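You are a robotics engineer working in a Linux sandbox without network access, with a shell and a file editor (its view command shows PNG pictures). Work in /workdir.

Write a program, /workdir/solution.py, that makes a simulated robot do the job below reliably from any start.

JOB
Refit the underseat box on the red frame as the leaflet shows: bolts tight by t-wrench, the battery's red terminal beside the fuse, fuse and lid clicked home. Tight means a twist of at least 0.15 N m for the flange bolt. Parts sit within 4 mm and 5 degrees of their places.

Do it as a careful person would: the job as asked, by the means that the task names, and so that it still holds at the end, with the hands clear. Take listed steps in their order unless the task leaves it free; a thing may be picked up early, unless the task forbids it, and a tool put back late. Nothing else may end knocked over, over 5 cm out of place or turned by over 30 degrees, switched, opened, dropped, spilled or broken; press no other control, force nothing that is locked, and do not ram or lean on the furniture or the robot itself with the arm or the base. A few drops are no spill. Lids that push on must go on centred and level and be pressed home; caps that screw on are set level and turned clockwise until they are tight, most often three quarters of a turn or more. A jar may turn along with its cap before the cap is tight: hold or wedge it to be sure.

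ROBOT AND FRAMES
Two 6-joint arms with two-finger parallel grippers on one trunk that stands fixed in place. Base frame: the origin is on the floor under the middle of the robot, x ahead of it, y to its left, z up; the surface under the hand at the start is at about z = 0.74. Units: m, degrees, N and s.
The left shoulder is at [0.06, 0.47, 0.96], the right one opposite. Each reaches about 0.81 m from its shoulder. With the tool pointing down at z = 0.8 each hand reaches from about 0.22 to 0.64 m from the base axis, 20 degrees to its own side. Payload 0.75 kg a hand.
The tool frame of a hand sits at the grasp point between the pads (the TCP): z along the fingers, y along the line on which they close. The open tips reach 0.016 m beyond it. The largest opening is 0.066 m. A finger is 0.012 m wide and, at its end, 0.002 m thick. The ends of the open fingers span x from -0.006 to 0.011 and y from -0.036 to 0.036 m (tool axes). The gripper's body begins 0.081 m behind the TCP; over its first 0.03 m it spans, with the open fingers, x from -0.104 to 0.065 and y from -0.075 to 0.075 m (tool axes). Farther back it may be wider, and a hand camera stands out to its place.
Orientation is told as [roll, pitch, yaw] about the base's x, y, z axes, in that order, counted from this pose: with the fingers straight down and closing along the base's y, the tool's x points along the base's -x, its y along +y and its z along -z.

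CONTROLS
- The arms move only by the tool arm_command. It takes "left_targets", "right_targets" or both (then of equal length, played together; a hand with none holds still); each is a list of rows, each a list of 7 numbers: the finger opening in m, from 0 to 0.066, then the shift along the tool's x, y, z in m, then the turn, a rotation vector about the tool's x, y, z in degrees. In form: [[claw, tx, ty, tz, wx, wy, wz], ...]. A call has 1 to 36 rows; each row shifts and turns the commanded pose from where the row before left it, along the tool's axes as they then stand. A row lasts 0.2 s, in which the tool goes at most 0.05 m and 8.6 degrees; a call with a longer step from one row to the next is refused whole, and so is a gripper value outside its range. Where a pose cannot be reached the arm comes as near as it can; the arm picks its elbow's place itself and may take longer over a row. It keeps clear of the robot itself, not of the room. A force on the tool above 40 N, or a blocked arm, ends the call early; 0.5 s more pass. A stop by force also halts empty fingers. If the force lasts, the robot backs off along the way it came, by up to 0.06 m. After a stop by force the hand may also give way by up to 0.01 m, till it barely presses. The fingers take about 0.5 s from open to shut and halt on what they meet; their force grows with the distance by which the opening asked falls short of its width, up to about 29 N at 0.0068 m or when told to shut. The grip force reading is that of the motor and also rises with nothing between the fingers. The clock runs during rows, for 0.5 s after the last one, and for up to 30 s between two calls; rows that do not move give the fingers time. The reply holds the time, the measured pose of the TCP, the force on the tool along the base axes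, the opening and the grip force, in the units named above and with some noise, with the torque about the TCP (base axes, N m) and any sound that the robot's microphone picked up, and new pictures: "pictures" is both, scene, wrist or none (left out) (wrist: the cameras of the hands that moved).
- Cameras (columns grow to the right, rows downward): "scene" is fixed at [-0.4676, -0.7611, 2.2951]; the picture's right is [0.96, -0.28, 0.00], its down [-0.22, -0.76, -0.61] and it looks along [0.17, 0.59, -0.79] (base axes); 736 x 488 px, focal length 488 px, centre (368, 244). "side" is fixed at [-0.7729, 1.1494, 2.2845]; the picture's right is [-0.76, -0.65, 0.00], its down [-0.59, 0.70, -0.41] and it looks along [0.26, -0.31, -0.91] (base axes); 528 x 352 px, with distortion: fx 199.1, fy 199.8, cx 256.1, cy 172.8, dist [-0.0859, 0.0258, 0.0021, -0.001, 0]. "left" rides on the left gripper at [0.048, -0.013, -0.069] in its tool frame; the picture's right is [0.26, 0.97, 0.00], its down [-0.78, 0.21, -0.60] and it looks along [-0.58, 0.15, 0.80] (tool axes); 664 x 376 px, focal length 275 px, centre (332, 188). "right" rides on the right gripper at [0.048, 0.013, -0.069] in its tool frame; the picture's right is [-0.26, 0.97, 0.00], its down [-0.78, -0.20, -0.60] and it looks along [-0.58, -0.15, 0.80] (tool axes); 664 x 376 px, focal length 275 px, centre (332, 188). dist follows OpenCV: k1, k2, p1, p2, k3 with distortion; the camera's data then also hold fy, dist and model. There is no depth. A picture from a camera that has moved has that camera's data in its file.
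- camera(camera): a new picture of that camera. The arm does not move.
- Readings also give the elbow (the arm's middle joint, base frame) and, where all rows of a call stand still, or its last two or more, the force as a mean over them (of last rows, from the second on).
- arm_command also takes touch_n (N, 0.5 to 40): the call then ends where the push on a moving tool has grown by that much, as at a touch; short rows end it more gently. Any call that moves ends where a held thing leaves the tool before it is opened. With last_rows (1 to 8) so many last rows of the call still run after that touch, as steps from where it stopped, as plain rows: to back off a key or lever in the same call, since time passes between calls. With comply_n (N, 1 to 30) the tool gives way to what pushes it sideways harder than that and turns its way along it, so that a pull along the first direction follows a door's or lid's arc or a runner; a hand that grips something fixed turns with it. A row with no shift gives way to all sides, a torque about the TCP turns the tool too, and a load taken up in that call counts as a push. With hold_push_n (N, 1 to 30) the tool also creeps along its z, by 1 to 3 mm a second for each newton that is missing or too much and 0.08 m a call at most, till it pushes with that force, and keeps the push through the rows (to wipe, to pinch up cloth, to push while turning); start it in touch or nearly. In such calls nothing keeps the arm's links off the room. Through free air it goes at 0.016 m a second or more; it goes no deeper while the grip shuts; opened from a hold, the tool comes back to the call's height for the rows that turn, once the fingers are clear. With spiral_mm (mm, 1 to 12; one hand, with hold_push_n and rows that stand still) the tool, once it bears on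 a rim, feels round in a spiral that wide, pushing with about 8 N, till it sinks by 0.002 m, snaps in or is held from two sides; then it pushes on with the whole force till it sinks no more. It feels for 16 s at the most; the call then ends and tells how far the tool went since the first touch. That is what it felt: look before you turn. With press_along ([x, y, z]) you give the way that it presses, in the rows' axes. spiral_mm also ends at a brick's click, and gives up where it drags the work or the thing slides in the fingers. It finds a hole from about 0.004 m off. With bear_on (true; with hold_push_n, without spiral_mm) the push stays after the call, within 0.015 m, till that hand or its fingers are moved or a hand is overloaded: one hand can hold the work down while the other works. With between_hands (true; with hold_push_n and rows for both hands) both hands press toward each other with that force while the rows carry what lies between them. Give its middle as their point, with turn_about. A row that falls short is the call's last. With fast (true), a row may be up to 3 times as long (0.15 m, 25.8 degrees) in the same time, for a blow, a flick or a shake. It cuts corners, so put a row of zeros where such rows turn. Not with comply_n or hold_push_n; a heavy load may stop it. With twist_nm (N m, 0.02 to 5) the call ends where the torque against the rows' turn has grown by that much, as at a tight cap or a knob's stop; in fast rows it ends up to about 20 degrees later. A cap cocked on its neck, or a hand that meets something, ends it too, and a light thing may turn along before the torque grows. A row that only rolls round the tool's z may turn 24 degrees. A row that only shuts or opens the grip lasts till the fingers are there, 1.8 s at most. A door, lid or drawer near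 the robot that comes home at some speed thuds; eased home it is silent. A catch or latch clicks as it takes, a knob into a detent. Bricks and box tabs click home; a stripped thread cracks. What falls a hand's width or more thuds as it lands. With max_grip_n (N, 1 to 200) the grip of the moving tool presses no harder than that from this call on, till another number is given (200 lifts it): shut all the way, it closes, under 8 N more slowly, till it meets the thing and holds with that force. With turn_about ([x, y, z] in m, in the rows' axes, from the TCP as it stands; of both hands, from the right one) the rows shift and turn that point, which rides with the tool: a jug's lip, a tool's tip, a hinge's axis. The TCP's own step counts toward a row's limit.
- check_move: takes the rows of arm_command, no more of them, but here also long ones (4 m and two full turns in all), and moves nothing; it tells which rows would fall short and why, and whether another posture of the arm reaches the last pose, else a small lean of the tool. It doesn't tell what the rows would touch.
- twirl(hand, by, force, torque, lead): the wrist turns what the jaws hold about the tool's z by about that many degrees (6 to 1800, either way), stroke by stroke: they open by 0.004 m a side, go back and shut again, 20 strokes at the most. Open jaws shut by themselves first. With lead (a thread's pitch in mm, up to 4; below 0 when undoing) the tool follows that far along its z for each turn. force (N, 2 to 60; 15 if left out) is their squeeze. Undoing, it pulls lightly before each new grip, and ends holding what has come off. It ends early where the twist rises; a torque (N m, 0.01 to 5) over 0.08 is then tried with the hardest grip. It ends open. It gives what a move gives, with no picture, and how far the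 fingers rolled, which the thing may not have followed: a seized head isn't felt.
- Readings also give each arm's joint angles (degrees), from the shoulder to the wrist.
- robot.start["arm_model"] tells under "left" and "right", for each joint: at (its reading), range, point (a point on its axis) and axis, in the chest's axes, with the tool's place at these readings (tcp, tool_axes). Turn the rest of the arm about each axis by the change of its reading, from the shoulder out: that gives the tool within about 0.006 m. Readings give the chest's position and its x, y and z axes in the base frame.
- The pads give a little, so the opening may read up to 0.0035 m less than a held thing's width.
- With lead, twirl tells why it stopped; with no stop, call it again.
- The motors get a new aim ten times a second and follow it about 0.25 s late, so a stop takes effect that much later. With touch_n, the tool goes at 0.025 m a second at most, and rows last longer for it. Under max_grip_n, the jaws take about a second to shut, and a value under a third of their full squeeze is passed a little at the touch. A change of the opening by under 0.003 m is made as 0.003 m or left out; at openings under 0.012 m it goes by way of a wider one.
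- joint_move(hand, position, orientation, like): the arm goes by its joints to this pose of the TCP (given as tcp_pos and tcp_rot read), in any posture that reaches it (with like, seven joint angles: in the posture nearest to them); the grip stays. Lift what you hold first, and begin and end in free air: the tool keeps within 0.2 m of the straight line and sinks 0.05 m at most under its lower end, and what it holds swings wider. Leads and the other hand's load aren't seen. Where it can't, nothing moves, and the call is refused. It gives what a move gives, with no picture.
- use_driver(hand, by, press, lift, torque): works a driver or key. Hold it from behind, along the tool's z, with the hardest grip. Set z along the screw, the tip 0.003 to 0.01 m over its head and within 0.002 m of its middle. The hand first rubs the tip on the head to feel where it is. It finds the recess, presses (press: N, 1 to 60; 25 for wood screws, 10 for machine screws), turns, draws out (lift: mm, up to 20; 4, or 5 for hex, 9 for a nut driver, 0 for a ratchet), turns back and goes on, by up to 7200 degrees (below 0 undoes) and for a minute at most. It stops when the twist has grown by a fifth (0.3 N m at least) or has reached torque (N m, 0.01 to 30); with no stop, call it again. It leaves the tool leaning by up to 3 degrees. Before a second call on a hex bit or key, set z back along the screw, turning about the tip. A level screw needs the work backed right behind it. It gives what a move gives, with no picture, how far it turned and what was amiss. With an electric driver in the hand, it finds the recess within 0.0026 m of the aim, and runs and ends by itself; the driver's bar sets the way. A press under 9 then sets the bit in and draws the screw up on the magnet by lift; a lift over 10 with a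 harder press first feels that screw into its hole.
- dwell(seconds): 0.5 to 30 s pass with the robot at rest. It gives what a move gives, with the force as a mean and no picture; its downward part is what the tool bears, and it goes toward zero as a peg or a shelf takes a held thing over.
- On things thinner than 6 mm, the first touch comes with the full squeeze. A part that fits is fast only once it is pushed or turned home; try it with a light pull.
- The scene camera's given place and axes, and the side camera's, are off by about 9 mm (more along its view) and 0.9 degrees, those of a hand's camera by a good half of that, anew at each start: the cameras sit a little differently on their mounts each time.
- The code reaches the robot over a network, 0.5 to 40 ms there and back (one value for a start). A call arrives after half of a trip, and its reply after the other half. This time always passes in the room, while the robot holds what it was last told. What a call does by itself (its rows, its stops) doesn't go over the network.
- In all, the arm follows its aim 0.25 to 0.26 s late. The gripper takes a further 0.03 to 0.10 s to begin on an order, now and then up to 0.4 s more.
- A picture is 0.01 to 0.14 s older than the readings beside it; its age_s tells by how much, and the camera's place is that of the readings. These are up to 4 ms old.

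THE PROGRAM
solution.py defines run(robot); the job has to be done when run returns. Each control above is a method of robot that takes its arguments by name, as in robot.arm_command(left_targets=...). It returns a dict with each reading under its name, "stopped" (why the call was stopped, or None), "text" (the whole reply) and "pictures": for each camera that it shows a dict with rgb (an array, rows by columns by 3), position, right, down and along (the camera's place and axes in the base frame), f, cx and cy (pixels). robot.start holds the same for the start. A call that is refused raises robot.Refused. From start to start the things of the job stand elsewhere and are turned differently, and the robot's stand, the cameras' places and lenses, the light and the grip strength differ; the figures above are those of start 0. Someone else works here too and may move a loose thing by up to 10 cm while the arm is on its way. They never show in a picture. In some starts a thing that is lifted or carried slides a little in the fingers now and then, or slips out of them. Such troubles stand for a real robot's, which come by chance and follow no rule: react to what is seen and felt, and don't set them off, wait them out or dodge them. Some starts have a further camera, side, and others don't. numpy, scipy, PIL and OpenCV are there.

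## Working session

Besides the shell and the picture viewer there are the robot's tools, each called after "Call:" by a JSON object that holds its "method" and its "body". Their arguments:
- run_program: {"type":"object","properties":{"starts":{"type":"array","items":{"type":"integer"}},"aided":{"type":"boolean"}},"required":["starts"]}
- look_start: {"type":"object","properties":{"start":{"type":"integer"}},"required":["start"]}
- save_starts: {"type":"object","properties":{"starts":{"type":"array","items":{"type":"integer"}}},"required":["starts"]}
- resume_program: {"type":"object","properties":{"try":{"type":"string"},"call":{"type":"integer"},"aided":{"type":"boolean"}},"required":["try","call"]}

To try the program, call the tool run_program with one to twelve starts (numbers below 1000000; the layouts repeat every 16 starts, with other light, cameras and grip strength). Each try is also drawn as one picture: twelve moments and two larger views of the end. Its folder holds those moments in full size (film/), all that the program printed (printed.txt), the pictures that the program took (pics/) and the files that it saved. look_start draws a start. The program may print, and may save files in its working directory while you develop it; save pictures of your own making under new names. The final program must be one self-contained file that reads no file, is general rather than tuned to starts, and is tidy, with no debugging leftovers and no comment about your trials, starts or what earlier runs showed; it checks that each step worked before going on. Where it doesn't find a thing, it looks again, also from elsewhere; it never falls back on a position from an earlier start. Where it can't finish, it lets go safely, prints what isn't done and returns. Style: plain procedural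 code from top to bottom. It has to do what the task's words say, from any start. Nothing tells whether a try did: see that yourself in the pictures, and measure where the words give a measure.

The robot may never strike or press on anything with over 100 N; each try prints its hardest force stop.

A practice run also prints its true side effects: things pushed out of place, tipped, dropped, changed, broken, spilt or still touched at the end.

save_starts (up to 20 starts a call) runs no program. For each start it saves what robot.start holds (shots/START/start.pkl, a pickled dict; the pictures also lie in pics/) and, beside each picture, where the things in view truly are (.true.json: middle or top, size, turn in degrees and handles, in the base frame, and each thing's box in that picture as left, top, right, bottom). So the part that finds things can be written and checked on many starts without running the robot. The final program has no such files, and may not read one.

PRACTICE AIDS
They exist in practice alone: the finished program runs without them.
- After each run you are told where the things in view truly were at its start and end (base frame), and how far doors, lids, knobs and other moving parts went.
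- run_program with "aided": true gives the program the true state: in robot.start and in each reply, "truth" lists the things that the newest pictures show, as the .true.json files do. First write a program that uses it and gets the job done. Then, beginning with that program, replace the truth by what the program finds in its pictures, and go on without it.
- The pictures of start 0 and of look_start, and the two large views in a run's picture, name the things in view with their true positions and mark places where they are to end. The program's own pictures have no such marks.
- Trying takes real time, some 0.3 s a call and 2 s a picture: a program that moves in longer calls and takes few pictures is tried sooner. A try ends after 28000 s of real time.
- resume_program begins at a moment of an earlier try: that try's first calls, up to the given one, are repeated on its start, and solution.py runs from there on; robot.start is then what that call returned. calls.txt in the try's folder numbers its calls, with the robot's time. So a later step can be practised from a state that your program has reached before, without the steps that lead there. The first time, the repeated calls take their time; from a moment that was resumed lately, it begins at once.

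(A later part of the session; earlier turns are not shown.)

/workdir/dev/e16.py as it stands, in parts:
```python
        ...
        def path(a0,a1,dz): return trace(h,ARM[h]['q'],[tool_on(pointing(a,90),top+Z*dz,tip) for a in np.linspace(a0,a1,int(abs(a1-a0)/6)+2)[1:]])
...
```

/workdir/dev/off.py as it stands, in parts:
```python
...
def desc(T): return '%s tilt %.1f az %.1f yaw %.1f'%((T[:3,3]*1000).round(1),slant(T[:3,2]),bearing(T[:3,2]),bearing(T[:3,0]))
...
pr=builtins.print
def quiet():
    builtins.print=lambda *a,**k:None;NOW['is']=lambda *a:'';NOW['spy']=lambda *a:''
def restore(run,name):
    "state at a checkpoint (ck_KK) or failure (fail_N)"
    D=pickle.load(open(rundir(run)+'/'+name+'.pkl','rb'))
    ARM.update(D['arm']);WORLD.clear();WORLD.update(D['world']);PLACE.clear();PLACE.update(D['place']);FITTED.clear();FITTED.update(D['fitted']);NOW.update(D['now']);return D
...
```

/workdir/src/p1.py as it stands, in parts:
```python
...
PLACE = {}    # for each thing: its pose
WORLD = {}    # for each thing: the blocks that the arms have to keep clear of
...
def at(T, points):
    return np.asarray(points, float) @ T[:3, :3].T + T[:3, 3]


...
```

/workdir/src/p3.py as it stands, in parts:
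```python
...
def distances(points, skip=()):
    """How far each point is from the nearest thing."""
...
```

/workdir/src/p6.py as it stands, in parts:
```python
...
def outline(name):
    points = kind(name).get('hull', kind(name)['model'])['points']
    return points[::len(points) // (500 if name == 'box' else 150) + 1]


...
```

```bash
cd /workdir && cut -c1-220 runs/074_start91/debug.txt | head -70; for r in runs/069_* runs/07[0124]_*; do s=${r##*start}; echo "$r L$((s%16))"; grep -h "hold box\|slid \[\|pre box" $r/debug.txt 2>/dev/null | cut -c1-130 | head -5; done
```

```text
== step 0 finding the things call 3 t 2.5 cpu 1 pics 0 19:30:07
   found frame [494.7 -49.3 740.6] tilt 0.2 az 176.1 yaw -89.8 0.42
   found box [ 427.4 -433.9  738.9] tilt 0.2 az -13.1 yaw 87.9 0.49
   found battery [635.8 206.2 740. ] tilt 0.0 az -133.0 yaw 60.9 0.42
   found lid [583.4 336.6 740.5] tilt 0.1 az 53.0 yaw -89.8 0.4
   found rack [385.  295.2 740.4] tilt 0.0 az 7.6 yaw 0.1 0.48
   found wrench [395.2 440.9 747.7] tilt 0.1 az -171.9 yaw -0.1 0.41
   speck fuse [314. 362. 749.] [292.8 349.  746.6] tilt 86.2 az 38.2 yaw 61.6 0.78 | TRUE off [-0.8 -0.5 -0.2] yaw -142 tilt 87
   speck bolt 1 [428. 346. 749.] [427.8 347.3 745.4] tilt 64.2 az 6.0 yaw 44.4 0.5 | TRUE off [ 0.3  0.3 -0.8] yaw -48 tilt 65
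   speck bolt 1 [368. 145. 749.] [368.3 153.4 756.8] tilt 107.5 az -87.9 yaw 30.2 0.24 | none
   speck bolt 1 [408. 196. 749.] [405.5 193.3 755.9] tilt 178.6 az 5.0 yaw -58.2 0.31 | none
   speck bolt 1 [366. 286. 749.] [360.8 284.2 755.2] tilt 99.3 az -18.5 yaw 164.8 0.52 | TRUE off [0.3 0.3 0.2] yaw -17 tilt 100
   speck bolt 1 [462. 219. 749.] [460.3 220.5 746.5] tilt 103.7 az -60.7 yaw 51.0 0.55 | TRUE off [-1.  -0.1 -0.4] yaw -127 tilt 106
   speck bolt 1 [362. 393. 749.] [361.9 393.3 756.8] tilt 177.2 az 115.5 yaw -147.1 0.29 | none
   speck bolt 1 [357. 282. 749.] [360.5 284.2 755.2] tilt 99.6 az -15.2 yaw 165.1 0.52 | TRUE off [0.1 0.3 0.3] yaw -17 tilt 100
   speck bolt 1 [416. 414. 749.] [406.  409.6 746.3] tilt 107.5 az -87.1 yaw 29.9 0.23 | none
   speck bolt 1 [ 428. -388.  749.] [ 419.8 -399.6  750. ] tilt 94.0 az -1.5 yaw 169.7 0.32 | none
   speck bolt 1 [369. 410. 749.] [373.  400.4 745.2] tilt 70.5 az 90.8 yaw 132.0 0.27 | none
   speck bolt 1 [462. 189. 749.] [460.4 188.  746.8] tilt 103.7 az 41.7 yaw 154.3 0.56 | TRUE off [ 0.1 -0.3 -0.1] yaw 104 tilt 106
== step 1 the box on the frame call 113 t 267.3 cpu 82 pics 52 19:34:50
   ring [ 1.   0.4 -0.1] 0.31
   ring [-0.2  0.1 -0.4] 0.36
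   see box [ 427.5 -434.   738.8] tilt 0.1 az 16.5 yaw 88.2 0.52 | TRUE off [-0.5  0.   1. ] yaw 88 tilt 0
   pre box right [ 528.3 -420.3  836.2] tilt 175.4 az 173.0 yaw -97.4 [-0.1  1.   0. ] 0.54 | TRUE off [-0.7  1.   1.1] yaw 88 tilt 0
   settle True 1 [-0.6  0.2  0.3] [-0.1  0.4  0.1]
   settle False 2 [1.1 0.1 0.3] [ 0.1 -0.5 -0.1]
   hold box [-18.   -4.1   1.2] tilt 10.9 az 12.8 yaw -0.1 0.41 0.0034 tilt 11 | TRUE off [0.6 0.2 3.7] yaw 88 tilt 11
   hold box [-18.2  -2.3   1.7] tilt 11.7 az 9.8 yaw 0.6 0.43 0.0038 tilt 16 | TRUE off [0.3 0.3 3.9] yaw -88 tilt 16
   settle True 1 [-1.3  0.6  2.1] [-0.   0.1  0.2]
   box at 0.135 [ -5.9  -1.3 138.4] tilt 2.9 az -1.6 yaw 0.7 strain 12.36958151168276
   hold box [-0.  -0.7 -0.6] tilt 0.3 az 92.3 yaw 0.3 0.46 0.004 tilt 3 | TRUE off [0.2 0.1 4. ] yaw -89 tilt 3
   settle True 1 [-0.   0.2  3. ] [ 0.3 -0.1 -0.1]
   box at 0.122 [ -0.4   0.1 125. ] tilt 0.3 az -23.9 yaw -0.1 strain 12.532022141933721
   hold box [ 0.9 -0.4 -1. ] tilt 0.3 az 146.1 yaw 0.1 0.45 0.004 tilt 0 | TRUE off [-0.3  0.1  2.2] yaw -90 tilt 0
   settle False 4 [ 1.2  1.2 -0.5] [-1.2  0.9 -0.6]
   box at 0.075 [-0.1  0.4 74.5] tilt 1.4 az 143.3 yaw -0.6 strain 12.685606931113824
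   hold box [ 0.4 -0.2 -0.5] tilt 0.2 az 147.8 yaw -0.2 0.42 0.004 tilt 2 | TRUE off [-0.1 -0.4  1.8] yaw -90 tilt 1
   settle False 4 [2.4 1.7 1. ] [-1.2  0.7 -0.9]
   box at 0.045 [-0.6  1.8 46. ] tilt 1.4 az 149.1 yaw -0.9 strain 12.70727568685475
   box at 0.025 [ 3.2  0.5 21.1] tilt 2.9 az 148.9 yaw -0.3 [-1.6, -3.3, -7.5]
   box at 0.006 [ 4.4 -0.4  5.4] tilt 3.0 az 149.6 yaw -0.7 [-3.4, -3.4, -4.3]
   box [495.6 -49.  753.1] tilt 0.4 az 12.5 yaw -90.2 0.53 | TRUE off [0.  1.1 1.3] yaw -90 tilt 0
== step 2 lining up the box call 197 t 451.2 cpu 102 pics 79 19:36:29
== step -1 end call 197 t 451.2 cpu 102 pics 79 19:36:29
Not done: lining up the box, starting bolt 1, starting bolt 2, starting bolt 3, starting bolt 4, tightening bolt 1, tightening bolt 2, tightening bolt 3, tightening bolt 4, the wrench back in its stand, the battery, the 
RESULT t 457.1 cpu 102 calls 200 pics 79 troubles []
runs/069_start38 L6
   pre box right [ 555.9 -522.2  835.1] tilt 159.5 az -171.7 yaw -158.0 [-0.   1.2 -0.2] 0.51 | TRUE off [-1.9  0.7  1.3] yaw 26 t
   slid [-0.02  0.02  0.  ] [ 2.2 -4.5 -1.4] tilt 0.3 az -138.8 yaw 0.4 11.20361240295059
   hold box [  0.3 -12.2 -10.8] tilt 6.6 az 93.9 yaw 1.2 0.49 0.0038 tilt 7 | TRUE off [ 0.3 -0.5  3.9] yaw 27 tilt 8
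   hold box [ 5.5 -2.3 -7.2] tilt 4.4 az 143.1 yaw 0.2 0.45 0.0042 tilt 1 | TRUE off [ 0.1 -0.7  3. ] yaw -90 tilt 2
   hold box [ 0.3  0.6 -0.2] tilt 0.3 az -107.4 yaw -0.1 0.48 0.0042 tilt 0 | TRUE off [ 0.7 -1.1  3.7] yaw -90 tilt 1
runs/069_start39 L7
   pre box right [ 610.6 -517.9  836.4] tilt 175.6 az 79.9 yaw 167.5 [ 0.3  0.1 -0.2] 0.52 | TRUE off [ 0.3 -0.8  0.9] yaw -7 tilt
   slid [-0.04  0.04  0.  ] [-0.  -5.4  0.5] tilt 0.2 az -64.2 yaw 0.8 11.24081175970649
   hold box [  2.7 -12.7 -11.6] tilt 7.7 az 89.6 yaw -0.5 0.48 0.0043 tilt 8 | TRUE off [ 1.8 -2.   3.8] yaw -7 tilt 8
   hold box [-0.5  0.3 -1.7] tilt 0.8 az 128.0 yaw 0.1 0.43 0.0043 tilt 0 | TRUE off [ 1.  -1.8  2.2] yaw -89 tilt 1
   hold box [-0.5 -0.6  0.3] tilt 0.0 az 165.6 yaw 0.3 0.45 0.0043 tilt 0 | TRUE off [ 0.6 -1.3  2.9] yaw -90 tilt 1
runs/069_start40 L8
   pre box right [ 407.2 -424.2  836.5] tilt 169.1 az 74.0 yaw 98.0 [ 0.4 -1.2  0.1] 0.61 | TRUE off [1.3 0.3 1.8] yaw -77 tilt 0
   pre box right [ 413.6 -428.2  838.1] tilt 159.6 az 87.5 yaw -79.2 [ 0.3 -0.3 -0. ] 0.45 | TRUE off [1.6 0.3 2.4] yaw -75 tilt 0
   hold box [  8.8  -9.5 -12.6] tilt 9.2 az 139.9 yaw 1.6 0.43 0.0037 tilt 9 | TRUE off [1.8 0.4 3.2] yaw -74 tilt 10
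   hold box [15.1 -1.  -5.1] tilt 9.9 az 170.3 yaw -0.3 0.42 0.004 tilt 9 | TRUE off [2.9 2.5 2. ] yaw -90 tilt 9
   hold box [ 0.5 -1.  -0. ] tilt 0.1 az 85.3 yaw 0.2 0.41 0.004 tilt 0 | TRUE off [1.9 1.5 3.4] yaw -90 tilt 0
runs/069_start41 L9
   pre box right [ 559.4 -334.1  837.5] tilt 175.7 az -95.0 yaw -3.8 [-0.6 -1.  -0.3] 0.55 | TRUE off [-0.4 -2.1  1.6] yaw -178 ti
   slid [-0.01 -0.01  0.  ] [ 1.4 -4.6 -1.2] tilt 0.4 az -24.5 yaw -1.0 11.220304348096105
   hold box [  1.  -12.8 -14.2] tilt 8.1 az 98.8 yaw 0.3 0.53 0.0041 tilt 9 | TRUE off [ 0.3 -1.6  0.9] yaw -179 tilt 8
   hold box [ 1.  -0.5  0.1] tilt 0.3 az 10.6 yaw -0.2 0.37 0.0041 tilt 1 | TRUE off [-0.  -1.4  2. ] yaw -91 tilt 1
   hold box [-0.7 -0.   0.6] tilt 0.1 az 51.8 yaw -0.1 0.43 0.0041 tilt 0 | TRUE off [-0.4 -0.4  3.5] yaw -90 tilt 0
runs/069_start42 L10
   pre box right [ 446.  -417.1  838.2] tilt 175.8 az -54.1 yaw -141.8 [-1.2  0.3  0. ] 0.49 | TRUE off [ 0.6 -1.7  2.4] yaw -136 
   hold box [  2.1 -11.5 -11.5] tilt 7.4 az 95.3 yaw -0.6 0.52 0.004 tilt 7 | TRUE off [ 0.6 -2.5  3.6] yaw -136 tilt 7
   hold box [-1.1 -0.  -0. ] tilt 0.3 az 49.3 yaw 0.1 0.42 0.004 tilt 1 | TRUE off [ 1.6 -1.3  2.9] yaw -89 tilt 1
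   hold box [ 0.3 -0.9  0.2] tilt 0.3 az 91.7 yaw 0.1 0.4 0.004 tilt 0 | TRUE off [ 0.9 -0.7  3.7] yaw -90 tilt 1
   hold box [-0.  -0.2 -0.2] tilt 0.3 az 171.8 yaw 0.1 0.41 0.004 tilt 0 | TRUE off [ 0.3 -0.7  2.9] yaw -90 tilt 1
runs/069_start43 L11
   pre box right [ 529.2 -420.5  836.1] tilt 175.3 az 171.5 yaw -97.6 [ 0.1  0.3 -0.1] 0.49 | TRUE off [1.1 0.8 1.1] yaw 88 tilt 0
   hold box [-17.2  -5.   -0.5] tilt 10.8 az 18.5 yaw 0.3 0.38 0.0034 tilt 11 | TRUE off [0.5 0.4 2.8] yaw 88 tilt 11
   hold box [-15.4  -3.   -1.7] tilt 9.9 az 10.7 yaw 0.5 0.38 0.0038 tilt 14 | TRUE off [ 0.8 -0.5  3.1] yaw -88 tilt 14
   hold box [-0.  -0.9  0.9] tilt 0.4 az 57.2 yaw 0.1 0.4 0.0042 tilt 1 | TRUE off [0.  0.5 4.6] yaw -89 tilt 0
   hold box [-0.2  0.2 -0.9] tilt 0.3 az 177.5 yaw 0.2 0.41 0.0042 tilt 1 | TRUE off [0.6 0.1 3.9] yaw -90 tilt 1
runs/069_start44 L12
   pre box right [ 589.5 -238.6  837.6] tilt 149.8 az -31.4 yaw 158.3 [ 0.1 -0.5  0.2] 0.46 | TRUE off [ 0.5 -0.4  2.3] yaw 161 ti
   slid [-0.02 -0.02  0.  ] [ 1.8  4.4 -2.1] tilt 0.5 az 103.9 yaw -0.5 11.175668740506234
   hold box [ -3.7 -13.5 -11.4] tilt 6.7 az 96.6 yaw 2.8 0.35 0.0041 tilt 7 | TRUE off [2.  0.9 4.1] yaw 163 tilt 7
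   hold box [ 2.5  0.4 -1.2] tilt 0.7 az 156.5 yaw -0.5 0.39 0.0041 tilt 4 | TRUE off [-0.2 -0.8  3.7] yaw -91 tilt 4
   hold box [ 0.9 -1.  -1.5] tilt 0.8 az 146.6 yaw -0.1 0.39 0.0041 tilt 1 | TRUE off [-1.2  0.3  1.9] yaw -90 tilt 1
runs/069_start45 L13
   pre box right [ 454.3 -446.8  833.7] tilt 149.6 az 147.1 yaw 157.4 [ 1.1  1.6 -0.1] 0.57 | TRUE off [-0.1  1.3  1.4] yaw -19 ti
   hold box [ -2.4 -11.3  -9.7] tilt 5.8 az 93.6 yaw 2.8 0.47 0.0038 tilt 6 | TRUE off [-0.6 -1.5  3.3] yaw -17 tilt 7
   hold box [ 0.7  0.6 -2. ] tilt 1.1 az 96.5 yaw -0.4 0.47 0.0038 tilt 5 | TRUE off [ 0.2 -0.6  2. ] yaw -90 tilt 5
   hold box [-1.7 -0.5  0.8] tilt 0.2 az 7.0 yaw 0.6 0.47 0.0038 tilt 1 | TRUE off [ 0.1 -0.   2.1] yaw -90 tilt 1
   hold box [1.  0.3 0.1] tilt 0.1 az -58.3 yaw -0.1 0.48 0.0038 tilt 0 | TRUE off [-0.2 -0.4  2.8] yaw -90 tilt 1
runs/070_start46 L14
   pre box right [ 537.4 -571.9  835.9] tilt 175.5 az 79.3 yaw 167.2 [-0.3 -0.1 -0.1] 0.53 | TRUE off [2.  1.  0.6] yaw -7 tilt 0
   hold box [  3.5 -11.7 -12.2] tilt 7.2 az 95.6 yaw -0.6 0.49 0.0038 tilt 8 | TRUE off [ 1.8 -0.7  1.6] yaw -8 tilt 8
   hold box [  8.5  -4.9 -13.9] tilt 6.4 az 144.3 yaw -0.2 0.46 0.0046 tilt 6 | TRUE off [ 1.9 -0.6  1.5] yaw -90 tilt 5
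   hold box [-0.4  0.3  0.5] tilt 0.0 az -140.7 yaw -0.2 0.45 0.0046 tilt 0 | TRUE off [1.4 0.7 2.8] yaw -90 tilt 1
   hold box [-0.3 -0.1  0. ] tilt 0.1 az 2.6 yaw 0.1 0.47 0.0046 tilt 0 | TRUE off [2.4 0.9 2.8] yaw -90 tilt 1
runs/070_start47 L15
   pre box right [ 517.2 -323.8  837. ] tilt 169.4 az -29.8 yaw 173.5 [0.5 0.8 0.1] 0.43 | TRUE off [1.3 0.2 0.8] yaw 178 tilt 0
   hold box [  0.3 -11.5 -11.4] tilt 7.5 az 90.6 yaw -0.1 0.57 0.004 tilt 8 | TRUE off [ 0.  -0.8  1.5] yaw 179 tilt 7
   hold box [ 5.6 -3.8 -5.1] tilt 4.0 az 158.8 yaw 0.5 0.45 0.0043 tilt 4 | TRUE off [0.  0.1 3.6] yaw -89 tilt 4
   hold box [ 0.6  0.4 -0. ] tilt 0.2 az -100.3 yaw -0.0 0.42 0.0043 tilt 0 | TRUE off [ 0.1 -0.3  4. ] yaw -90 tilt 1
   hold box [-0.9  0.6 -0.6] tilt 0.1 az -56.9 yaw 0.1 0.41 0.0043 tilt 1 | TRUE off [0.1 1.  2.3] yaw -90 tilt 1
runs/070_start48 L0
   pre box right [ 520.5 -418.   833.9] tilt 149.6 az 137.9 yaw 147.9 [ 0.6  1.3 -0. ] 0.62 | TRUE off [0.2 1.2 1.5] yaw -29 tilt 
   slid [-0.01 -0.01  0.  ] [1.5 2.6 1. ] tilt 0.2 az -125.7 yaw 0.3 11.170002078147121
   hold box [ -2.6 -10.   -9.1] tilt 6.1 az 94.3 yaw 2.4 0.44 0.0039 tilt 6 | TRUE off [-0.1  0.8  4.4] yaw -27 tilt 7
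   hold box [ 0.6 -1.9 -1.8] tilt 1.2 az 80.8 yaw -0.3 0.45 0.0039 tilt 5 | TRUE off [-0.8 -0.2  2.9] yaw -90 tilt 5
   hold box [-0.2  0.2 -0.7] tilt 0.7 az 151.7 yaw 0.5 0.44 0.0039 tilt 0 | TRUE off [-0.1  0.2  3. ] yaw -90 tilt 1
runs/070_start49 L1
   pre box right [ 569.9 -575.   834.6] tilt 175.4 az 85.9 yaw 170.0 [ 0.9  0.2 -0.2] 0.54 | TRUE off [ 0.4  1.  -0.5] yaw -5 tilt
   hold box [  3.1 -12.3 -12.7] tilt 7.7 az 101.7 yaw -0.6 0.46 0.004 tilt 8 | TRUE off [-1.   0.5  0.9] yaw -5 tilt 8
   hold box [-0.2 -0.2 -0.1] tilt 0.4 az 28.4 yaw -0.2 0.44 0.004 tilt 1 | TRUE off [0.1 0.4 1.3] yaw -90 tilt 1
   hold box [ 0.5 -0.4 -0.1] tilt 0.5 az 153.2 yaw 0.1 0.44 0.004 tilt 0 | TRUE off [-0.4  1.   0.7] yaw -90 tilt 1
   hold box [0.  0.2 0.1] tilt 0.3 az 41.1 yaw -0.1 0.5 0.004 tilt 1 | TRUE off [0.4 0.7 1.6] yaw -90 tilt 1
runs/070_start50 L2
   pre box right [ 586.7 -420.9  837.6] tilt 176.1 az -55.3 yaw 35.4 [-0.  -0.1  0.2] 0.54 | TRUE off [ 0.1 -1.1  1.5] yaw 30 tilt
   slid [-0.01 -0.01  0.  ] [ 3.5 -4.8 -1.4] tilt 0.2 az 10.4 yaw -1.3 11.37737172528567
   hold box [  0.6  12.5 -12.5] tilt 7.8 az -99.1 yaw -0.8 0.35 0.0042 tilt 9 | TRUE off [0.3 0.  3.6] yaw 28 tilt 8
   pre box right [ 588.  -421.4  837.5] tilt 175.5 az -64.6 yaw -154.8 [0.1 0.5 0. ] 0.6 | TRUE off [-0.1  1.   2.2] yaw 20 tilt 0
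   slid [-0.01 -0.01  0.  ] [-2.7  4.4 -0.6] tilt 0.2 az 173.6 yaw -0.8 11.330392701528577
runs/070_start53 L5
   pre box right [ 408.1 -423.   833.2] tilt 149.7 az 73.6 yaw 83.2 [-1.   0.1 -0.1] 0.64 | TRUE off [-1.3 -0.1  0.4] yaw -94 tilt
   pre box right [ 410.4 -422.9  836.2] tilt 149.7 az 74.2 yaw -95.8 [ 0.7 -0.3  0.1] 0.47 | TRUE off [ 1.3 -0.3  1.1] yaw -93 til
   hold box [ 13.5  -5.8 -11.6] tilt 9.5 az 158.5 yaw 0.9 0.38 0.0033 tilt 9 | TRUE off [ 0.5 -0.3  3.3] yaw -92 tilt 10
   hold box [ 20.8  -8.2 -16.5] tilt 14.7 az 162.2 yaw 1.7 0.45 0.0037 tilt 10 | TRUE off [-0.1  0.3  2.4] yaw -89 tilt 10
   hold box [14.   0.1 -4.8] tilt 2.8 az 125.9 yaw -6.2 0.32 0.0048 tilt 3 | TRUE off [0.1 2.  5.5] yaw -97 tilt 3
runs/070_start57 L9
   pre box right [ 559.2 -335.   837.5] tilt 175.6 az -95.6 yaw -3.7 [-0.1  0.1 -0.3] 0.56 | TRUE off [-0.4 -2.   1.8] yaw -178 ti
   slid [-0.01 -0.01  0.  ] [ 0.2 -4.5  0.8] tilt 0.2 az -41.9 yaw -1.0 11.195466106483092
   hold box [  1.  -11.5 -13.4] tilt 7.8 az 102.3 yaw 0.3 0.44 0.004 tilt 8 | TRUE off [ 0.5 -1.5  0.6] yaw -179 tilt 7
   hold box [1.  0.2 0.6] tilt 0.7 az -43.2 yaw -0.6 0.44 0.004 tilt 1 | TRUE off [-1.1 -1.6  2.3] yaw -91 tilt 1
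   hold box [-1.  -0.3  0.2] tilt 0.4 az 83.2 yaw 0.2 0.46 0.004 tilt 0 | TRUE off [-0.7  0.   2.3] yaw -90 tilt 0
runs/070_start61 L13
   pre box right [ 454.6 -445.1  834.2] tilt 149.7 az 147.4 yaw 157.7 [0.5 1.1 0. ] 0.62 | TRUE off [-1.   2.5  1.9] yaw -19 tilt 
   hold box [ -3.4 -10.5  -9.9] tilt 6.0 az 89.8 yaw 2.5 0.45 0.0038 tilt 6 | TRUE off [0.1 0.8 3.1] yaw -16 tilt 6
   hold box [ 0.5 -0.8 -0.9] tilt 1.1 az 97.8 yaw -0.0 0.46 0.004 tilt 5 | TRUE off [-0.8  1.1  2.9] yaw -90 tilt 5
   hold box [ 1.2 -0.1 -0.8] tilt 0.3 az 178.1 yaw 0.3 0.45 0.004 tilt 0 | TRUE off [-1.1 -0.3  1.2] yaw -90 tilt 0
   hold box [-1.1  0.4  1.1] tilt 0.1 az -50.9 yaw -0.2 0.44 0.0038 tilt 0 | TRUE off [-0.7  0.5  2.3] yaw -90 tilt 1
runs/071_start65 L1
   pre box right [ 568.6 -574.2  835.4] tilt 175.6 az 82.3 yaw 169.6 [-0.9  0.2 -0.1] 0.57 | TRUE off [-1.6  1.4 -0.1] yaw -5 tilt
   hold box [  3.  -12.4 -10.5] tilt 6.7 az 96.1 yaw -0.6 0.45 0.004 tilt 7 | TRUE off [ 0.6 -0.2  2.9] yaw -5 tilt 7
   hold box [ 0.1  0.1 -2. ] tilt 1.0 az 103.7 yaw 0.2 0.44 0.004 tilt 1 | TRUE off [-0.   0.9  1.7] yaw -89 tilt 0
   hold box [-0.5 -0.3  1.3] tilt 0.3 az 10.3 yaw 0.1 0.44 0.004 tilt 0 | TRUE off [-0.5  0.6  3.3] yaw -90 tilt 0
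   hold box [ 0.   0.3 -0.7] tilt 0.4 az 109.4 yaw 0.1 0.45 0.004 tilt 0 | TRUE off [0.1 1.6 1.6] yaw -90 tilt 1
runs/071_start66 L2
   pre box right [ 585.3 -421.1  836.8] tilt 175.8 az -51.4 yaw 35.5 [-0.6 -1.1  0.1] 0.55 | TRUE off [-1.4 -2.3  1. ] yaw 30 tilt
   slid [-0.01 -0.01  0.  ] [ 3.5 -5.1  0.4] tilt 0.4 az -31.3 yaw -1.1 11.365796486265975
   hold box [  1.   10.9 -12. ] tilt 7.2 az -93.0 yaw 0.1 0.26 0.004 tilt 8 | TRUE off [-0.8 -1.3  2.3] yaw 29 tilt 8
   pre box right [ 480.9 -579.   837. ] tilt 175.6 az 122.2 yaw -146.6 [ 0.5  0.4 -0.1] 0.57 | TRUE off [-0.7  1.1  1.5] yaw 39 ti
   hold box [  2.6 -11.5 -12.8] tilt 7.3 az 100.1 yaw -0.4 0.44 0.004 tilt 8 | TRUE off [-1.4  0.3  2.4] yaw 38 tilt 8
runs/071_start68 L4
   pre box right [ 673.6 -352.6  833.2] tilt 150.0 az -10.7 yaw -0.7 [-1.1 -1.7  0. ] 0.65 | TRUE off [ 0.  -2.   0.5] yaw -178 ti
   slid [-0.04 -0.04  0.  ] [ 3.5 -8.4 -2.8] tilt 1.2 az -38.9 yaw -1.0 11.386995581169193
   hold box [ -5.9 -11.5 -11.5] tilt 6.4 az 90.0 yaw 3.2 0.59 0.004 tilt 7 | TRUE off [ 1.5  0.3 -0.1] yaw -175 tilt 7
   pre box right [ 425.  -488.3  834.8] tilt 159.4 az 161.4 yaw 175.6 [1.  1.6 0.1] 0.54 | TRUE off [1.1 1.5 1.6] yaw -1 tilt 0
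   hold box [ -2.1 -10.6 -10.1] tilt 6.2 az 93.6 yaw 1.9 0.43 0.004 tilt 6 | TRUE off [ 1.2 -0.1  4. ] yaw 1 tilt 7
runs/071_start69 L5
   pre box right [ 408.6 -422.2  834.2] tilt 149.6 az 72.8 yaw 83.1 [ 0.1 -0.9 -0.1] 0.58 | TRUE off [ 1.  -0.8  1.9] yaw -94 tilt
   hold box [ 15.   -5.6 -11.5] tilt 10.2 az 157.7 yaw 0.7 0.4 0.0033 tilt 10 | TRUE off [ 1.6 -0.9  3.1] yaw -93 tilt 10
   hold box [  9.   -7.8 -11.6] tilt 8.9 az 151.2 yaw 1.4 0.45 0.004 tilt 5 | TRUE off [ 1.2 -0.5  3.7] yaw -89 tilt 4
   hold box [ 5.2 -0.3 -3. ] tilt 2.9 az 135.2 yaw -2.2 0.42 0.0046 tilt 3 | TRUE off [1.1 1.5 4.3] yaw -92 tilt 3
   hold box [ 1.2 -1.1 -1.1] tilt 0.6 az 98.3 yaw -0.3 0.43 0.0046 tilt 1 | TRUE off [1.1 0.7 5. ] yaw -90 tilt 0
runs/071_start73 L9
   pre box right [ 559.  -334.2  837.3] tilt 175.7 az -92.7 yaw -3.7 [-0.4  0.4 -0.1] 0.47 | TRUE off [-1.1 -0.4  1.7] yaw -178 ti
   slid [-0.01 -0.01  0.  ] [-1.6 -3.6 -0.8] tilt 0.2 az -54.2 yaw -1.2 11.16781197107183
   hold box [  1.1 -12.  -12.1] tilt 7.5 az 95.3 yaw 0.3 0.42 0.004 tilt 8 | TRUE off [-1.   0.3  1.8] yaw -178 tilt 7
   hold box [-0.1 -0.2 -0.1] tilt 0.5 az 85.3 yaw -0.3 0.4 0.004 tilt 1 | TRUE off [-1.  -0.3  2.5] yaw -91 tilt 0
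   hold box [-0.7 -0.3  0.3] tilt 0.3 az -79.7 yaw 0.1 0.44 0.004 tilt 0 | TRUE off [-1.3  0.4  3.5] yaw -90 tilt 1
runs/071_start77 L13
   pre box right [ 456.6 -446.4  834.3] tilt 149.6 az 147.9 yaw 157.6 [-0.3  1.  -0. ] 0.64 | TRUE off [0.1 0.8 1.6] yaw -19 tilt 
   hold box [ -3.9 -10.3  -9.6] tilt 5.9 az 89.5 yaw 2.7 0.48 0.004 tilt 6 | TRUE off [ 0.5 -0.6  2.8] yaw -16 tilt 6
   hold box [-0.8 -0.6  0.2] tilt 1.1 az 83.2 yaw 0.1 0.41 0.004 tilt 5 | TRUE off [ 0.5 -0.7  4.2] yaw -90 tilt 5
   hold box [ 0.1 -0.  -1.4] tilt 0.9 az 109.9 yaw 0.5 0.52 0.004 tilt 1 | TRUE off [-0.2 -0.5  1.8] yaw -90 tilt 0
   hold box [0.9 0.6 0.3] tilt 0.3 az 134.1 yaw -0.2 0.5 0.004 tilt 0 | TRUE off [-0.3 -0.6  2.9] yaw -90 tilt 1
runs/071_start81 L1
   pre box right [ 568.9 -575.9  834.4] tilt 169.6 az 15.3 yaw 169.1 [-0.4 -0.3 -0.1] 0.49 | TRUE off [ 0.6 -1.2 -0.9] yaw -5 tilt
   hold box [  3.5 -11.7 -11.7] tilt 7.2 az 95.1 yaw -1.2 0.43 0.0041 tilt 7 | TRUE off [ 1.4 -0.8 -0.2] yaw -5 tilt 8
   hold box [-0.3 -0.9 -0.5] tilt 0.8 az 121.6 yaw 0.1 0.4 0.0041 tilt 5 | TRUE off [ 1.  -0.6  0.4] yaw -89 tilt 5
   hold box [ 0.  -0.1 -0.1] tilt 0.1 az 13.5 yaw -0.1 0.42 0.0041 tilt 0 | TRUE off [ 1.2 -0.5  0.3] yaw -90 tilt 1
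   hold box [-0.6  0.4  0.7] tilt 0.2 az -46.7 yaw 0.1 0.42 0.0041 tilt 0 | TRUE off [ 1.8 -0.1  1.3] yaw -90 tilt 1
runs/071_start82 L2
   pre box right [ 584.8 -421.5  836.8] tilt 175.6 az -55.3 yaw 35.5 [-0.   0.7  0.1] 0.55 | TRUE off [-1.7 -0.7  1.4] yaw 30 tilt
   slid [-0.01 -0.01  0.  ] [ 3.1 -4.9 -0.3] tilt 0.3 az -11.4 yaw -0.8 11.325455222757295
   hold box [  1.2  10.2 -11.3] tilt 6.2 az -91.1 yaw 0.1 0.34 0.0038 tilt 6 | TRUE off [-0.6 -1.   2.3] yaw 30 tilt 7
   pre box right [ 578.3 -429.   837.6] tilt 169.2 az -121.7 yaw 34.0 [-0.5  0.6  0.1] 0.53 | TRUE off [-1.3 -1.1  1.9] yaw 29 til
   slid [-0.02 -0.02  0.  ] [ 4.  -4.1 -2.6] tilt 0.4 az 7.8 yaw -1.3 11.38899517869652
runs/072_start51 L3
   pre box right [ 549.3 -233.2  836.3] tilt 149.7 az -27.5 yaw 162.4 [ 0.3 -0.   0. ] 0.42 | TRUE off [ 0.8 -0.6  1. ] yaw 166 ti
   hold box [ -3.9 -11.2  -9.2] tilt 6.0 az 93.0 yaw 2.6 0.37 0.0038 tilt 6 | TRUE off [ 1.5 -0.3  3.1] yaw 168 tilt 6
   hold box [ 0.7  0.7 -0.4] tilt 0.2 az 114.2 yaw -0.3 0.45 0.0038 tilt 5 | TRUE off [0.5 0.1 3.1] yaw -90 tilt 5
   hold box [-0.2 -0.2 -0.1] tilt 0.0 az 55.0 yaw 0.4 0.44 0.0038 tilt 0 | TRUE off [-0.3  0.6  2.3] yaw -90 tilt 0
   hold box [ 1.7  0.5 -0.3] tilt 0.5 az -155.9 yaw -0.3 0.46 0.0038 tilt 0 | TRUE off [-0.2 -1.5  1.9] yaw -90 tilt 0
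runs/072_start52 L4
   pre box right [ 672.3 -354.7  834.9] tilt 149.9 az -10.1 yaw -0.9 [-1.2 -1.  -0.1] 0.63 | TRUE off [-1.6 -2.9  1.6] yaw -178 ti
   slid [-0.04 -0.04  0.  ] [ 0.1 -7.4 -0.2] tilt 0.7 az -42.0 yaw -1.0 11.322961028534973
   hold box [ -4.7 -11.  -11.1] tilt 6.4 az 89.1 yaw 2.7 0.6 0.0038 tilt 7 | TRUE off [-0.6 -1.8  2.1] yaw -176 tilt 7
   pre box right [ 423.3 -488.3  836.6] tilt 169.2 az 150.5 yaw 174.8 [ 0.1  0.2 -0.2] 0.54 | TRUE off [ 0.2 -0.2  1.6] yaw 0 tilt
   hold box [  1.5 -11.8 -12.6] tilt 7.1 az 97.5 yaw 0.5 0.51 0.0041 tilt 8 | TRUE off [-0.3 -0.7  2.3] yaw 0 tilt 8
runs/072_start54 L6
   pre box right [ 556.3 -522.   834.3] tilt 159.2 az -172.8 yaw -158.3 [-0.1  1.3 -0.3] 0.59 | TRUE off [-1.2  1.5  1.1] yaw 26 t
   slid [-0.02  0.02  0.  ] [ 2.3 -5.3 -2. ] tilt 0.3 az -162.1 yaw 0.6 11.250199898550996
   hold box [ -0.2 -11.4 -10. ] tilt 6.5 az 91.4 yaw 0.9 0.47 0.0041 tilt 7 | TRUE off [0.6 1.  4.6] yaw 26 tilt 7
   hold box [ 0.1 -1.1 -0.5] tilt 0.9 az 90.4 yaw 0.3 0.44 0.0041 tilt 5 | TRUE off [0.2 0.3 2.4] yaw -89 tilt 5
   hold box [-0.3 -0.   0.1] tilt 0.1 az -135.1 yaw 0.2 0.4 0.0041 tilt 0 | TRUE off [0.1 0.4 2.8] yaw -90 tilt 0
runs/072_start56 L8
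   pre box right [ 405.9 -424.   835.9] tilt 169.2 az 73.0 yaw 97.6 [ 0.2 -0.8 -0. ] 0.54 | TRUE off [0.2 0.  1.1] yaw -77 tilt 0
   hold box [ 13.2  -7.9 -11. ] tilt 10.1 az 149.7 yaw 0.8 0.38 0.0035 tilt 10 | TRUE off [ 1.5 -0.6  2.5] yaw -76 tilt 10
   hold box [12.7 -5.5 -6.2] tilt 9.7 az 156.8 yaw 0.6 0.41 0.004 tilt 9 | TRUE off [1.2 2.  2.1] yaw -90 tilt 9
   hold box [ 1.6 -0.5 -0.6] tilt 0.2 az 120.8 yaw -0.3 0.5 0.004 tilt 0 | TRUE off [0.6 1.  3.2] yaw -91 tilt 0
   hold box [ 0.1  0.  -0.6] tilt 0.3 az 172.3 yaw 0.2 0.45 0.004 tilt 0 | TRUE off [1.  0.5 0.4] yaw -90 tilt 1
runs/072_start58 L10
   pre box right [ 445.  -415.6  838.4] tilt 175.6 az -53.1 yaw -142.0 [0.8 0.2 0.1] 0.5 | TRUE off [ 1.7 -0.6  3. ] yaw -136 tilt
   hold box [  1.9 -11.2 -10.9] tilt 8.1 az 88.4 yaw -0.4 0.6 0.004 tilt 8 | TRUE off [ 1.2 -2.7  4.2] yaw -137 tilt 7
   hold box [ 2.7 -0.4  0.1] tilt 1.3 az -165.8 yaw -0.4 0.41 0.004 tilt 1 | TRUE off [ 1.9 -3.2  4.2] yaw -90 tilt 1
   hold box [-0.4 -0.2  0.1] tilt 0.1 az -164.8 yaw -0.0 0.44 0.004 tilt 0 | TRUE off [ 0.8 -1.6  4.4] yaw -89 tilt 1
   hold box [-2.   0.5 -0.1] tilt 0.4 az 10.5 yaw -0.1 0.43 0.004 tilt 1 | TRUE off [ 2.1 -0.2  4.5] yaw -89 tilt 1
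runs/072_start60 L12
   pre box right [ 589.1 -237.2  836.5] tilt 149.6 az -31.6 yaw 158.6 [-0.2 -1.1  0.1] 0.45 | TRUE off [-0.2  0.1  1.6] yaw 161 ti
   slid [-0.02 -0.02  0.  ] [ 2.1  4.2 -1.6] tilt 0.6 az 108.9 yaw -0.5 11.13967321447672
   hold box [ -0.5  -6.1 -14.1] tilt 5.5 az 111.8 yaw 1.9 0.37 0.004 tilt 5 | TRUE off [-3.8 -4.6 -0.4] yaw 164 tilt 6
   pre box right [ 560.9 -254.7  833.3] tilt 149.6 az -30.1 yaw -19.0 [-1.2 -0.3  0. ] 0.61 | TRUE off [-0.8  0.1  1.7] yaw 164 ti
   hold box [ -5.7 -13.3 -10.7] tilt 7.1 az 104.3 yaw 2.9 0.43 0.0041 tilt 7 | TRUE off [0.6 0.6 4.5] yaw 168 tilt 7
runs/072_start62 L14
   pre box right [ 536.2 -570.3  836.4] tilt 175.8 az 78.4 yaw 167.6 [ 0.5 -1.5  0. ] 0.57 | TRUE off [1.  0.6 0.7] yaw -7 tilt 0
   hold box [  1.3 -11.9 -11.6] tilt 7.1 az 94.4 yaw 0.2 0.5 0.0041 tilt 8 | TRUE off [ 1.1 -0.6  2.7] yaw -7 tilt 8
   hold box [ 0.1 -0.3 -0.6] tilt 0.7 az 108.5 yaw -0.1 0.47 0.0041 tilt 1 | TRUE off [ 0.3 -0.4  2.1] yaw -90 tilt 0
   hold box [-0.5  0.  -0. ] tilt 0.1 az -53.6 yaw 0.3 0.46 0.0041 tilt 0 | TRUE off [ 0.1 -0.3  2.3] yaw -90 tilt 1
   hold box [0.3 0.2 0.3] tilt 0.1 az -20.1 yaw -0.4 0.48 0.0041 tilt 0 | TRUE off [ 1.  -0.1  2.3] yaw -90 tilt 1
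runs/072_start89 L9
   pre box right [ 559.6 -333.4  836.9] tilt 175.5 az -93.4 yaw -3.9 [-0.8 -1.  -0.2] 0.55 | TRUE off [-0.5 -1.9  1.5] yaw -178 ti
   slid [-0.01 -0.01  0.  ] [-0.1 -4.8  0.2] tilt 0.3 az -79.3 yaw -1.0 11.203140798814202
   hold box [  0.6 -12.3 -12.8] tilt 7.8 az 94.4 yaw 0.1 0.55 0.0041 tilt 8 | TRUE off [-0.2 -0.8  1.4] yaw -179 tilt 8
   hold box [ 3.8 -2.1 -4.4] tilt 2.8 az 149.7 yaw -0.5 0.43 0.0043 tilt 3 | TRUE off [-0.7 -0.4  3.5] yaw -91 tilt 3
   hold box [ 0.8  0.2 -0.3] tilt 0.1 az 106.4 yaw 0.2 0.5 0.0043 tilt 0 | TRUE off [-0.7 -1.2  2.5] yaw -90 tilt 1
runs/074_start107 L11
   pre box right [ 527.8 -421.2  837.1] tilt 175.5 az 172.5 yaw -97.7 [-0.8  0.7 -0.1] 0.51 | TRUE off [-1.2  0.7  1.7] yaw 88 til
   hold box [-15.7  -3.4   0.4] tilt 10.2 az 12.6 yaw 0.6 0.41 0.003 tilt 11 | TRUE off [ 0.8 -0.3  3.5] yaw 87 tilt 11
   hold box [-19.4  -2.6   0.8] tilt 12.1 az 8.8 yaw -0.0 0.41 0.0038 tilt 16 | TRUE off [-0.5  1.7  5. ] yaw -89 tilt 16
   hold box [ 0.4 -1.  -1.2] tilt 0.5 az 111.9 yaw 0.5 0.41 0.0038 tilt 3 | TRUE off [-0.6  0.8  3.2] yaw -88 tilt 3
   hold box [ 0.4 -0.2 -0.7] tilt 0.2 az 136.5 yaw 0.2 0.41 0.0038 tilt 0 | TRUE off [-0.   0.7  2.1] yaw -90 tilt 0
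runs/074_start109 L13
   pre box right [ 455.5 -446.2  834. ] tilt 149.6 az 147.8 yaw 157.7 [ 0.2  1.3 -0.1] 0.6 | TRUE off [-0.6  1.5  1.4] yaw -19 til
   hold box [ -3.1 -11.2 -10.3] tilt 6.1 az 98.4 yaw 2.5 0.47 0.0038 tilt 6 | TRUE off [-1.7 -0.7  3. ] yaw -17 tilt 7
   hold box [ 2.7  0.2 -0.4] tilt 0.8 az 97.0 yaw -0.4 0.45 0.0038 tilt 5 | TRUE off [ 0.7 -1.4  2. ] yaw -90 tilt 5
   hold box [-0.9 -0.9 -0.9] tilt 0.4 az 88.5 yaw 0.6 0.49 0.0038 tilt 0 | TRUE off [-0.2 -0.2  1.1] yaw -90 tilt 1
   hold box [0.5 0.4 0.5] tilt 0.3 az -138.2 yaw -0.0 0.47 0.0038 tilt 0 | TRUE off [ 0.1 -0.6  2.1] yaw -90 tilt 1
runs/074_start123 L11
   pre box right [ 528.2 -420.9  836.8] tilt 175.5 az 171.9 yaw -97.6 [-0.6  0.8 -0.1] 0.5 | TRUE off [-1.5  1.1  1.4] yaw 88 tilt
   hold box [-18.   -4.4  -0.5] tilt 10.4 az 15.5 yaw 0.6 0.41 0.0034 tilt 11 | TRUE off [-1.  -0.8  4.4] yaw 88 tilt 11
   hold box [-16.1  -3.2   0.5] tilt 11.1 az 10.6 yaw 0.4 0.44 0.0038 tilt 15 | TRUE off [-0.1 -1.2  3.3] yaw -88 tilt 15
   hold box [ 0.3 -0.8 -1.7] tilt 0.5 az 127.7 yaw 0.4 0.44 0.0039 tilt 3 | TRUE off [-0.1 -0.1  3.1] yaw -88 tilt 3
   hold box [-0.4  0.5 -0.2] tilt 0.3 az -78.8 yaw 0.4 0.44 0.0039 tilt 0 | TRUE off [-0.7 -0.2  2.6] yaw -90 tilt 0
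runs/074_start125 L13
   pre box right [ 456.3 -446.3  834.7] tilt 149.6 az 148.2 yaw 157.7 [-0.9  0.9 -0.1] 0.62 | TRUE off [-1.2  0.8  1.8] yaw -19 ti
   hold box [ -2.  -11.9  -9.9] tilt 6.6 az 92.2 yaw 2.2 0.47 0.0039 tilt 7 | TRUE off [-1.3 -1.2  4.4] yaw -17 tilt 7
   hold box [ 1.7  0.2 -1. ] tilt 0.6 az 108.5 yaw -0.3 0.44 0.0039 tilt 5 | TRUE off [-0.1 -1.8  2.5] yaw -90 tilt 5
   hold box [-0.6 -0.6 -0.1] tilt 0.4 az 111.0 yaw 0.1 0.51 0.0039 tilt 0 | TRUE off [-1.  -0.4  2.9] yaw -90 tilt 1
   hold box [-0.2  0.3 -1.3] tilt 0.2 az -61.0 yaw -0.1 0.47 0.0039 tilt 0 | TRUE off [-0.6 -0.5  0.8] yaw -90 tilt 1
runs/074_start91 L11
   pre box right [ 528.3 -420.3  836.2] tilt 175.4 az 173.0 yaw -97.4 [-0.1  1.   0. ] 0.54 | TRUE off [-0.7  1.   1.1] yaw 88 til
   hold box [-18.   -4.1   1.2] tilt 10.9 az 12.8 yaw -0.1 0.41 0.0034 tilt 11 | TRUE off [0.6 0.2 3.7] yaw 88 tilt 11
   hold box [-18.2  -2.3   1.7] tilt 11.7 az 9.8 yaw 0.6 0.43 0.0038 tilt 16 | TRUE off [0.3 0.3 3.9] yaw -88 tilt 16
   hold box [-0.  -0.7 -0.6] tilt 0.3 az 92.3 yaw 0.3 0.46 0.004 tilt 3 | TRUE off [0.2 0.1 4. ] yaw -89 tilt 3
   hold box [ 0.9 -0.4 -1. ] tilt 0.3 az 146.1 yaw 0.1 0.45 0.004 tilt 0 | TRUE off [-0.3  0.1  2.2] yaw -90 tilt 0
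runs/074_start93 L13
   pre box right [ 455.2 -446.5  834.2] tilt 149.6 az 147.4 yaw 157.4 [ 0.1  1.6 -0. ] 0.62 | TRUE off [-0.5  1.6  1.8] yaw -19 ti
   hold box [ -1.5 -11.4 -10.2] tilt 6.3 az 90.9 yaw 1.7 0.47 0.004 tilt 6 | TRUE off [-0.1 -0.9  3.4] yaw -18 tilt 7
   hold box [-0.2  0.2 -0.7] tilt 1.1 az 76.3 yaw -0.1 0.48 0.004 tilt 5 | TRUE off [1.  0.3 3.2] yaw -90 tilt 5
   hold box [ 0.2 -0.1 -0.9] tilt 0.4 az 161.0 yaw 0.2 0.46 0.004 tilt 0 | TRUE off [ 0.4 -0.1  2.1] yaw -90 tilt 1
   hold box [-0.4  0.2 -0.1] tilt 0.1 az -59.4 yaw 0.0 0.47 0.004 tilt 0 | TRUE off [0.8 0.8 1.9] yaw -90 tilt 1
```

```bash
cd /workdir && export OMP_NUM_THREADS=1 && cat > tmp/t1.py <<'E'
import sys;sys.path.insert(0,'/workdir/dev')
from off import *
quiet()
import os
for r in ['070_start48','070_start49','070_start50','072_start51','072_start52','071_start69','072_start54','069_start39','072_start56','072_start89','072_start58','074_start91','072_start60','074_start93','072_start62','070_start47']:
    D=restore(r,'ck_01')
    P=PLACE['box'];pts=at(P,outline('box'));skip=('box','table')
    pr(r,int(r.split('start')[1])%16,desc(P),[round(distances(pts+z*Z,skip).min()*1000,1) for z in (0,0.01,0.02,0.03,0.04,0.06,0.1)], [round(distances(pts+z*Z,[n for n in list(WORLD)+['table'] if n!='frame']).min()*1000,1) for z in (0,0.01,0.02,0.03,0.04,0.06,0.1)])
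E
python tmp/t1.py; grep -n "STALL\b.*=\|HEAVY.*=" src/p1.py
```

```text
070_start48 0 [ 550.  -319.4  739. ] tilt 0.2 az 50.6 yaw -28.7 [np.float64(23.0), np.float64(23.0), np.float64(23.0), np.float64(23.0), np.float64(23.1), np.float64(36.5), np.float64(39.8)] [np.float64(23.0), np.float64(23.0), np.float64(23.0), np.float64(23.0), np.float64(23.1), np.float64(36.5), np.float64(39.8)]
070_start49 1 [ 560.8 -473.3  738.6] tilt 0.3 az -39.6 yaw -4.6 [np.float64(69.9), np.float64(69.8), np.float64(71.4), np.float64(71.4), np.float64(71.6), np.float64(72.4), np.float64(74.1)] [np.float64(69.9), np.float64(69.8), np.float64(71.4), np.float64(71.4), np.float64(71.6), np.float64(72.4), np.float64(74.1)]
070_start50 2 [ 626.3 -511.7  739.3] tilt 0.4 az -63.6 yaw 29.9 [np.float64(42.5), np.float64(42.5), np.float64(42.5), np.float64(42.5), np.float64(42.5), np.float64(44.7), np.float64(46.7)] [np.float64(42.5), np.float64(42.5), np.float64(42.5), np.float64(42.5), np.float64(42.5), np.float64(44.7), np.float64(46.7)]
072_start51 3 [ 541.6 -334.6  739.3] tilt 0.2 az -146.7 yaw 165.5 [np.float64(38.8), np.float64(38.9), np.float64(38.9), np.float64(38.9), np.float64(38.9), np.float64(41.0), np.float64(43.9)] [np.float64(38.8), np.float64(38.9), np.float64(38.9), np.float64(38.9), np.float64(38.9), np.float64(41.0), np.float64(43.9)]
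072_start52 4 [ 699.  -452.7  740.1] tilt 0.2 az -108.7 yaw -177.5 [np.float64(90.7), np.float64(90.7), np.float64(92.3), np.float64(92.3), np.float64(93.2), np.float64(93.2), np.float64(94.8)] [np.float64(90.7), np.float64(90.7), np.float64(92.3), np.float64(92.3), np.float64(93.2), np.float64(93.2), np.float64(94.8)]
071_start69 5 [ 514.6 -380.7  739.8] tilt 0.1 az -20.7 yaw -93.9 [np.float64(-13.9), np.float64(-5.2), np.float64(4.7), np.float64(14.7), np.float64(17.4), np.float64(18.9), np.float64(21.8)] [np.float64(-13.9), np.float64(-5.2), np.float64(4.7), np.float64(14.7), np.float64(17.4), np.float64(18.9), np.float64(21.8)]
072_start54 6 [ 494.1 -439.9  738.9] tilt 0.3 az -48.9 yaw 25.9 [np.float64(69.5), np.float64(69.5), np.float64(69.5), np.float64(69.5), np.float64(69.5), np.float64(69.5), np.float64(70.0)] [np.float64(69.5), np.float64(69.5), np.float64(69.5), np.float64(69.5), np.float64(69.5), np.float64(69.5), np.float64(77.6)]
069_start39 7 [ 606.2 -416.1  739.2] tilt 0.1 az 1.8 yaw -6.8 [np.float64(63.1), np.float64(63.1), np.float64(64.7), np.float64(64.7), np.float64(66.1), np.float64(66.1), np.float64(67.8)] [np.float64(63.1), np.float64(63.1), np.float64(64.7), np.float64(64.7), np.float64(66.1), np.float64(66.1), np.float64(67.8)]
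072_start56 8 [ 500.2 -384.2  739.3] tilt 0.2 az 10.3 yaw -77.3 [np.float64(-12.6), np.float64(-6.3), np.float64(3.7), np.float64(13.7), np.float64(16.6), np.float64(18.2), np.float64(21.4)] [np.float64(-12.6), np.float64(-6.3), np.float64(3.7), np.float64(13.7), np.float64(16.6), np.float64(18.2), np.float64(21.4)]
072_start89 9 [ 579.5 -433.9  739.2] tilt 0.1 az -140.5 yaw -178.1 [np.float64(24.1), np.float64(24.1), np.float64(24.1), np.float64(24.1), np.float64(25.9), np.float64(26.0), np.float64(29.3)] [np.float64(24.1), np.float64(24.1), np.float64(24.1), np.float64(24.1), np.float64(25.9), np.float64(26.0), np.float64(29.3)]
072_start58 10 [ 522.5 -480.1  740.1] tilt 0.3 az -46.3 yaw -136.3 [np.float64(20.7), np.float64(20.7), np.float64(20.7), np.float64(23.0), np.float64(26.8), np.float64(26.8), np.float64(30.1)] [np.float64(20.7), np.float64(20.7), np.float64(20.7), np.float64(23.0), np.float64(26.8), np.float64(26.8), np.float64(30.1)]
074_start91 11 [ 427.4 -433.9  738.9] tilt 0.2 az -13.1 yaw 87.9 [np.float64(-12.2), np.float64(-6.8), np.float64(3.1), np.float64(13.1), np.float64(20.1), np.float64(21.6), np.float64(23.0)] [np.float64(-12.2), np.float64(-6.8), np.float64(3.1), np.float64(13.1), np.float64(20.1), np.float64(21.6), np.float64(23.0)]
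072_start60 12 [ 598.3 -349.6  739.5] tilt 0.1 az -170.3 yaw 161.4 [np.float64(46.3), np.float64(46.3), np.float64(46.4), np.float64(46.4), np.float64(46.4), np.float64(46.5), np.float64(51.2)] [np.float64(46.3), np.float64(46.3), np.float64(46.4), np.float64(46.4), np.float64(46.4), np.float64(46.5), np.float64(51.2)]
074_start93 13 [ 467.2 -344.5  739.4] tilt 0.1 az 1.1 yaw -19.2 [np.float64(72.4), np.float64(72.4), np.float64(72.4), np.float64(72.4), np.float64(72.5), np.float64(72.5), np.float64(79.1)] [np.float64(72.4), np.float64(72.4), np.float64(72.4), np.float64(72.4), np.float64(72.5), np.float64(72.5), np.float64(79.1)]
072_start62 14 [ 531.5 -471.1  739. ] tilt 0.2 az -49.9 yaw -7.0 [np.float64(21.7), np.float64(21.7), np.float64(21.7), np.float64(21.7), np.float64(23.3), np.float64(24.8), np.float64(26.3)] [np.float64(21.7), np.float64(21.7), np.float64(21.7), np.float64(21.7), np.float64(23.3), np.float64(24.8), np.float64(26.3)]
070_start47 15 [ 528.1 -421.7  738.6] tilt 0.3 az -78.6 yaw 178.2 [np.float64(53.6), np.float64(53.7), np.float64(53.7), np.float64(54.5), np.float64(54.5), np.float64(54.5), np.float64(58.0)] [np.float64(53.6), np.float64(53.7), np.float64(53.7), np.float64(54.5), np.float64(54.5), np.float64(54.5), np.float64(58.0)]
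128:STALL = 12.2    # N m; the shoulder can hold more than this, but it cannot rise against it
129:HEAVY = 0.3     # kg; a thing of this mass droops in the fingers, and cannot be lifted far out
```

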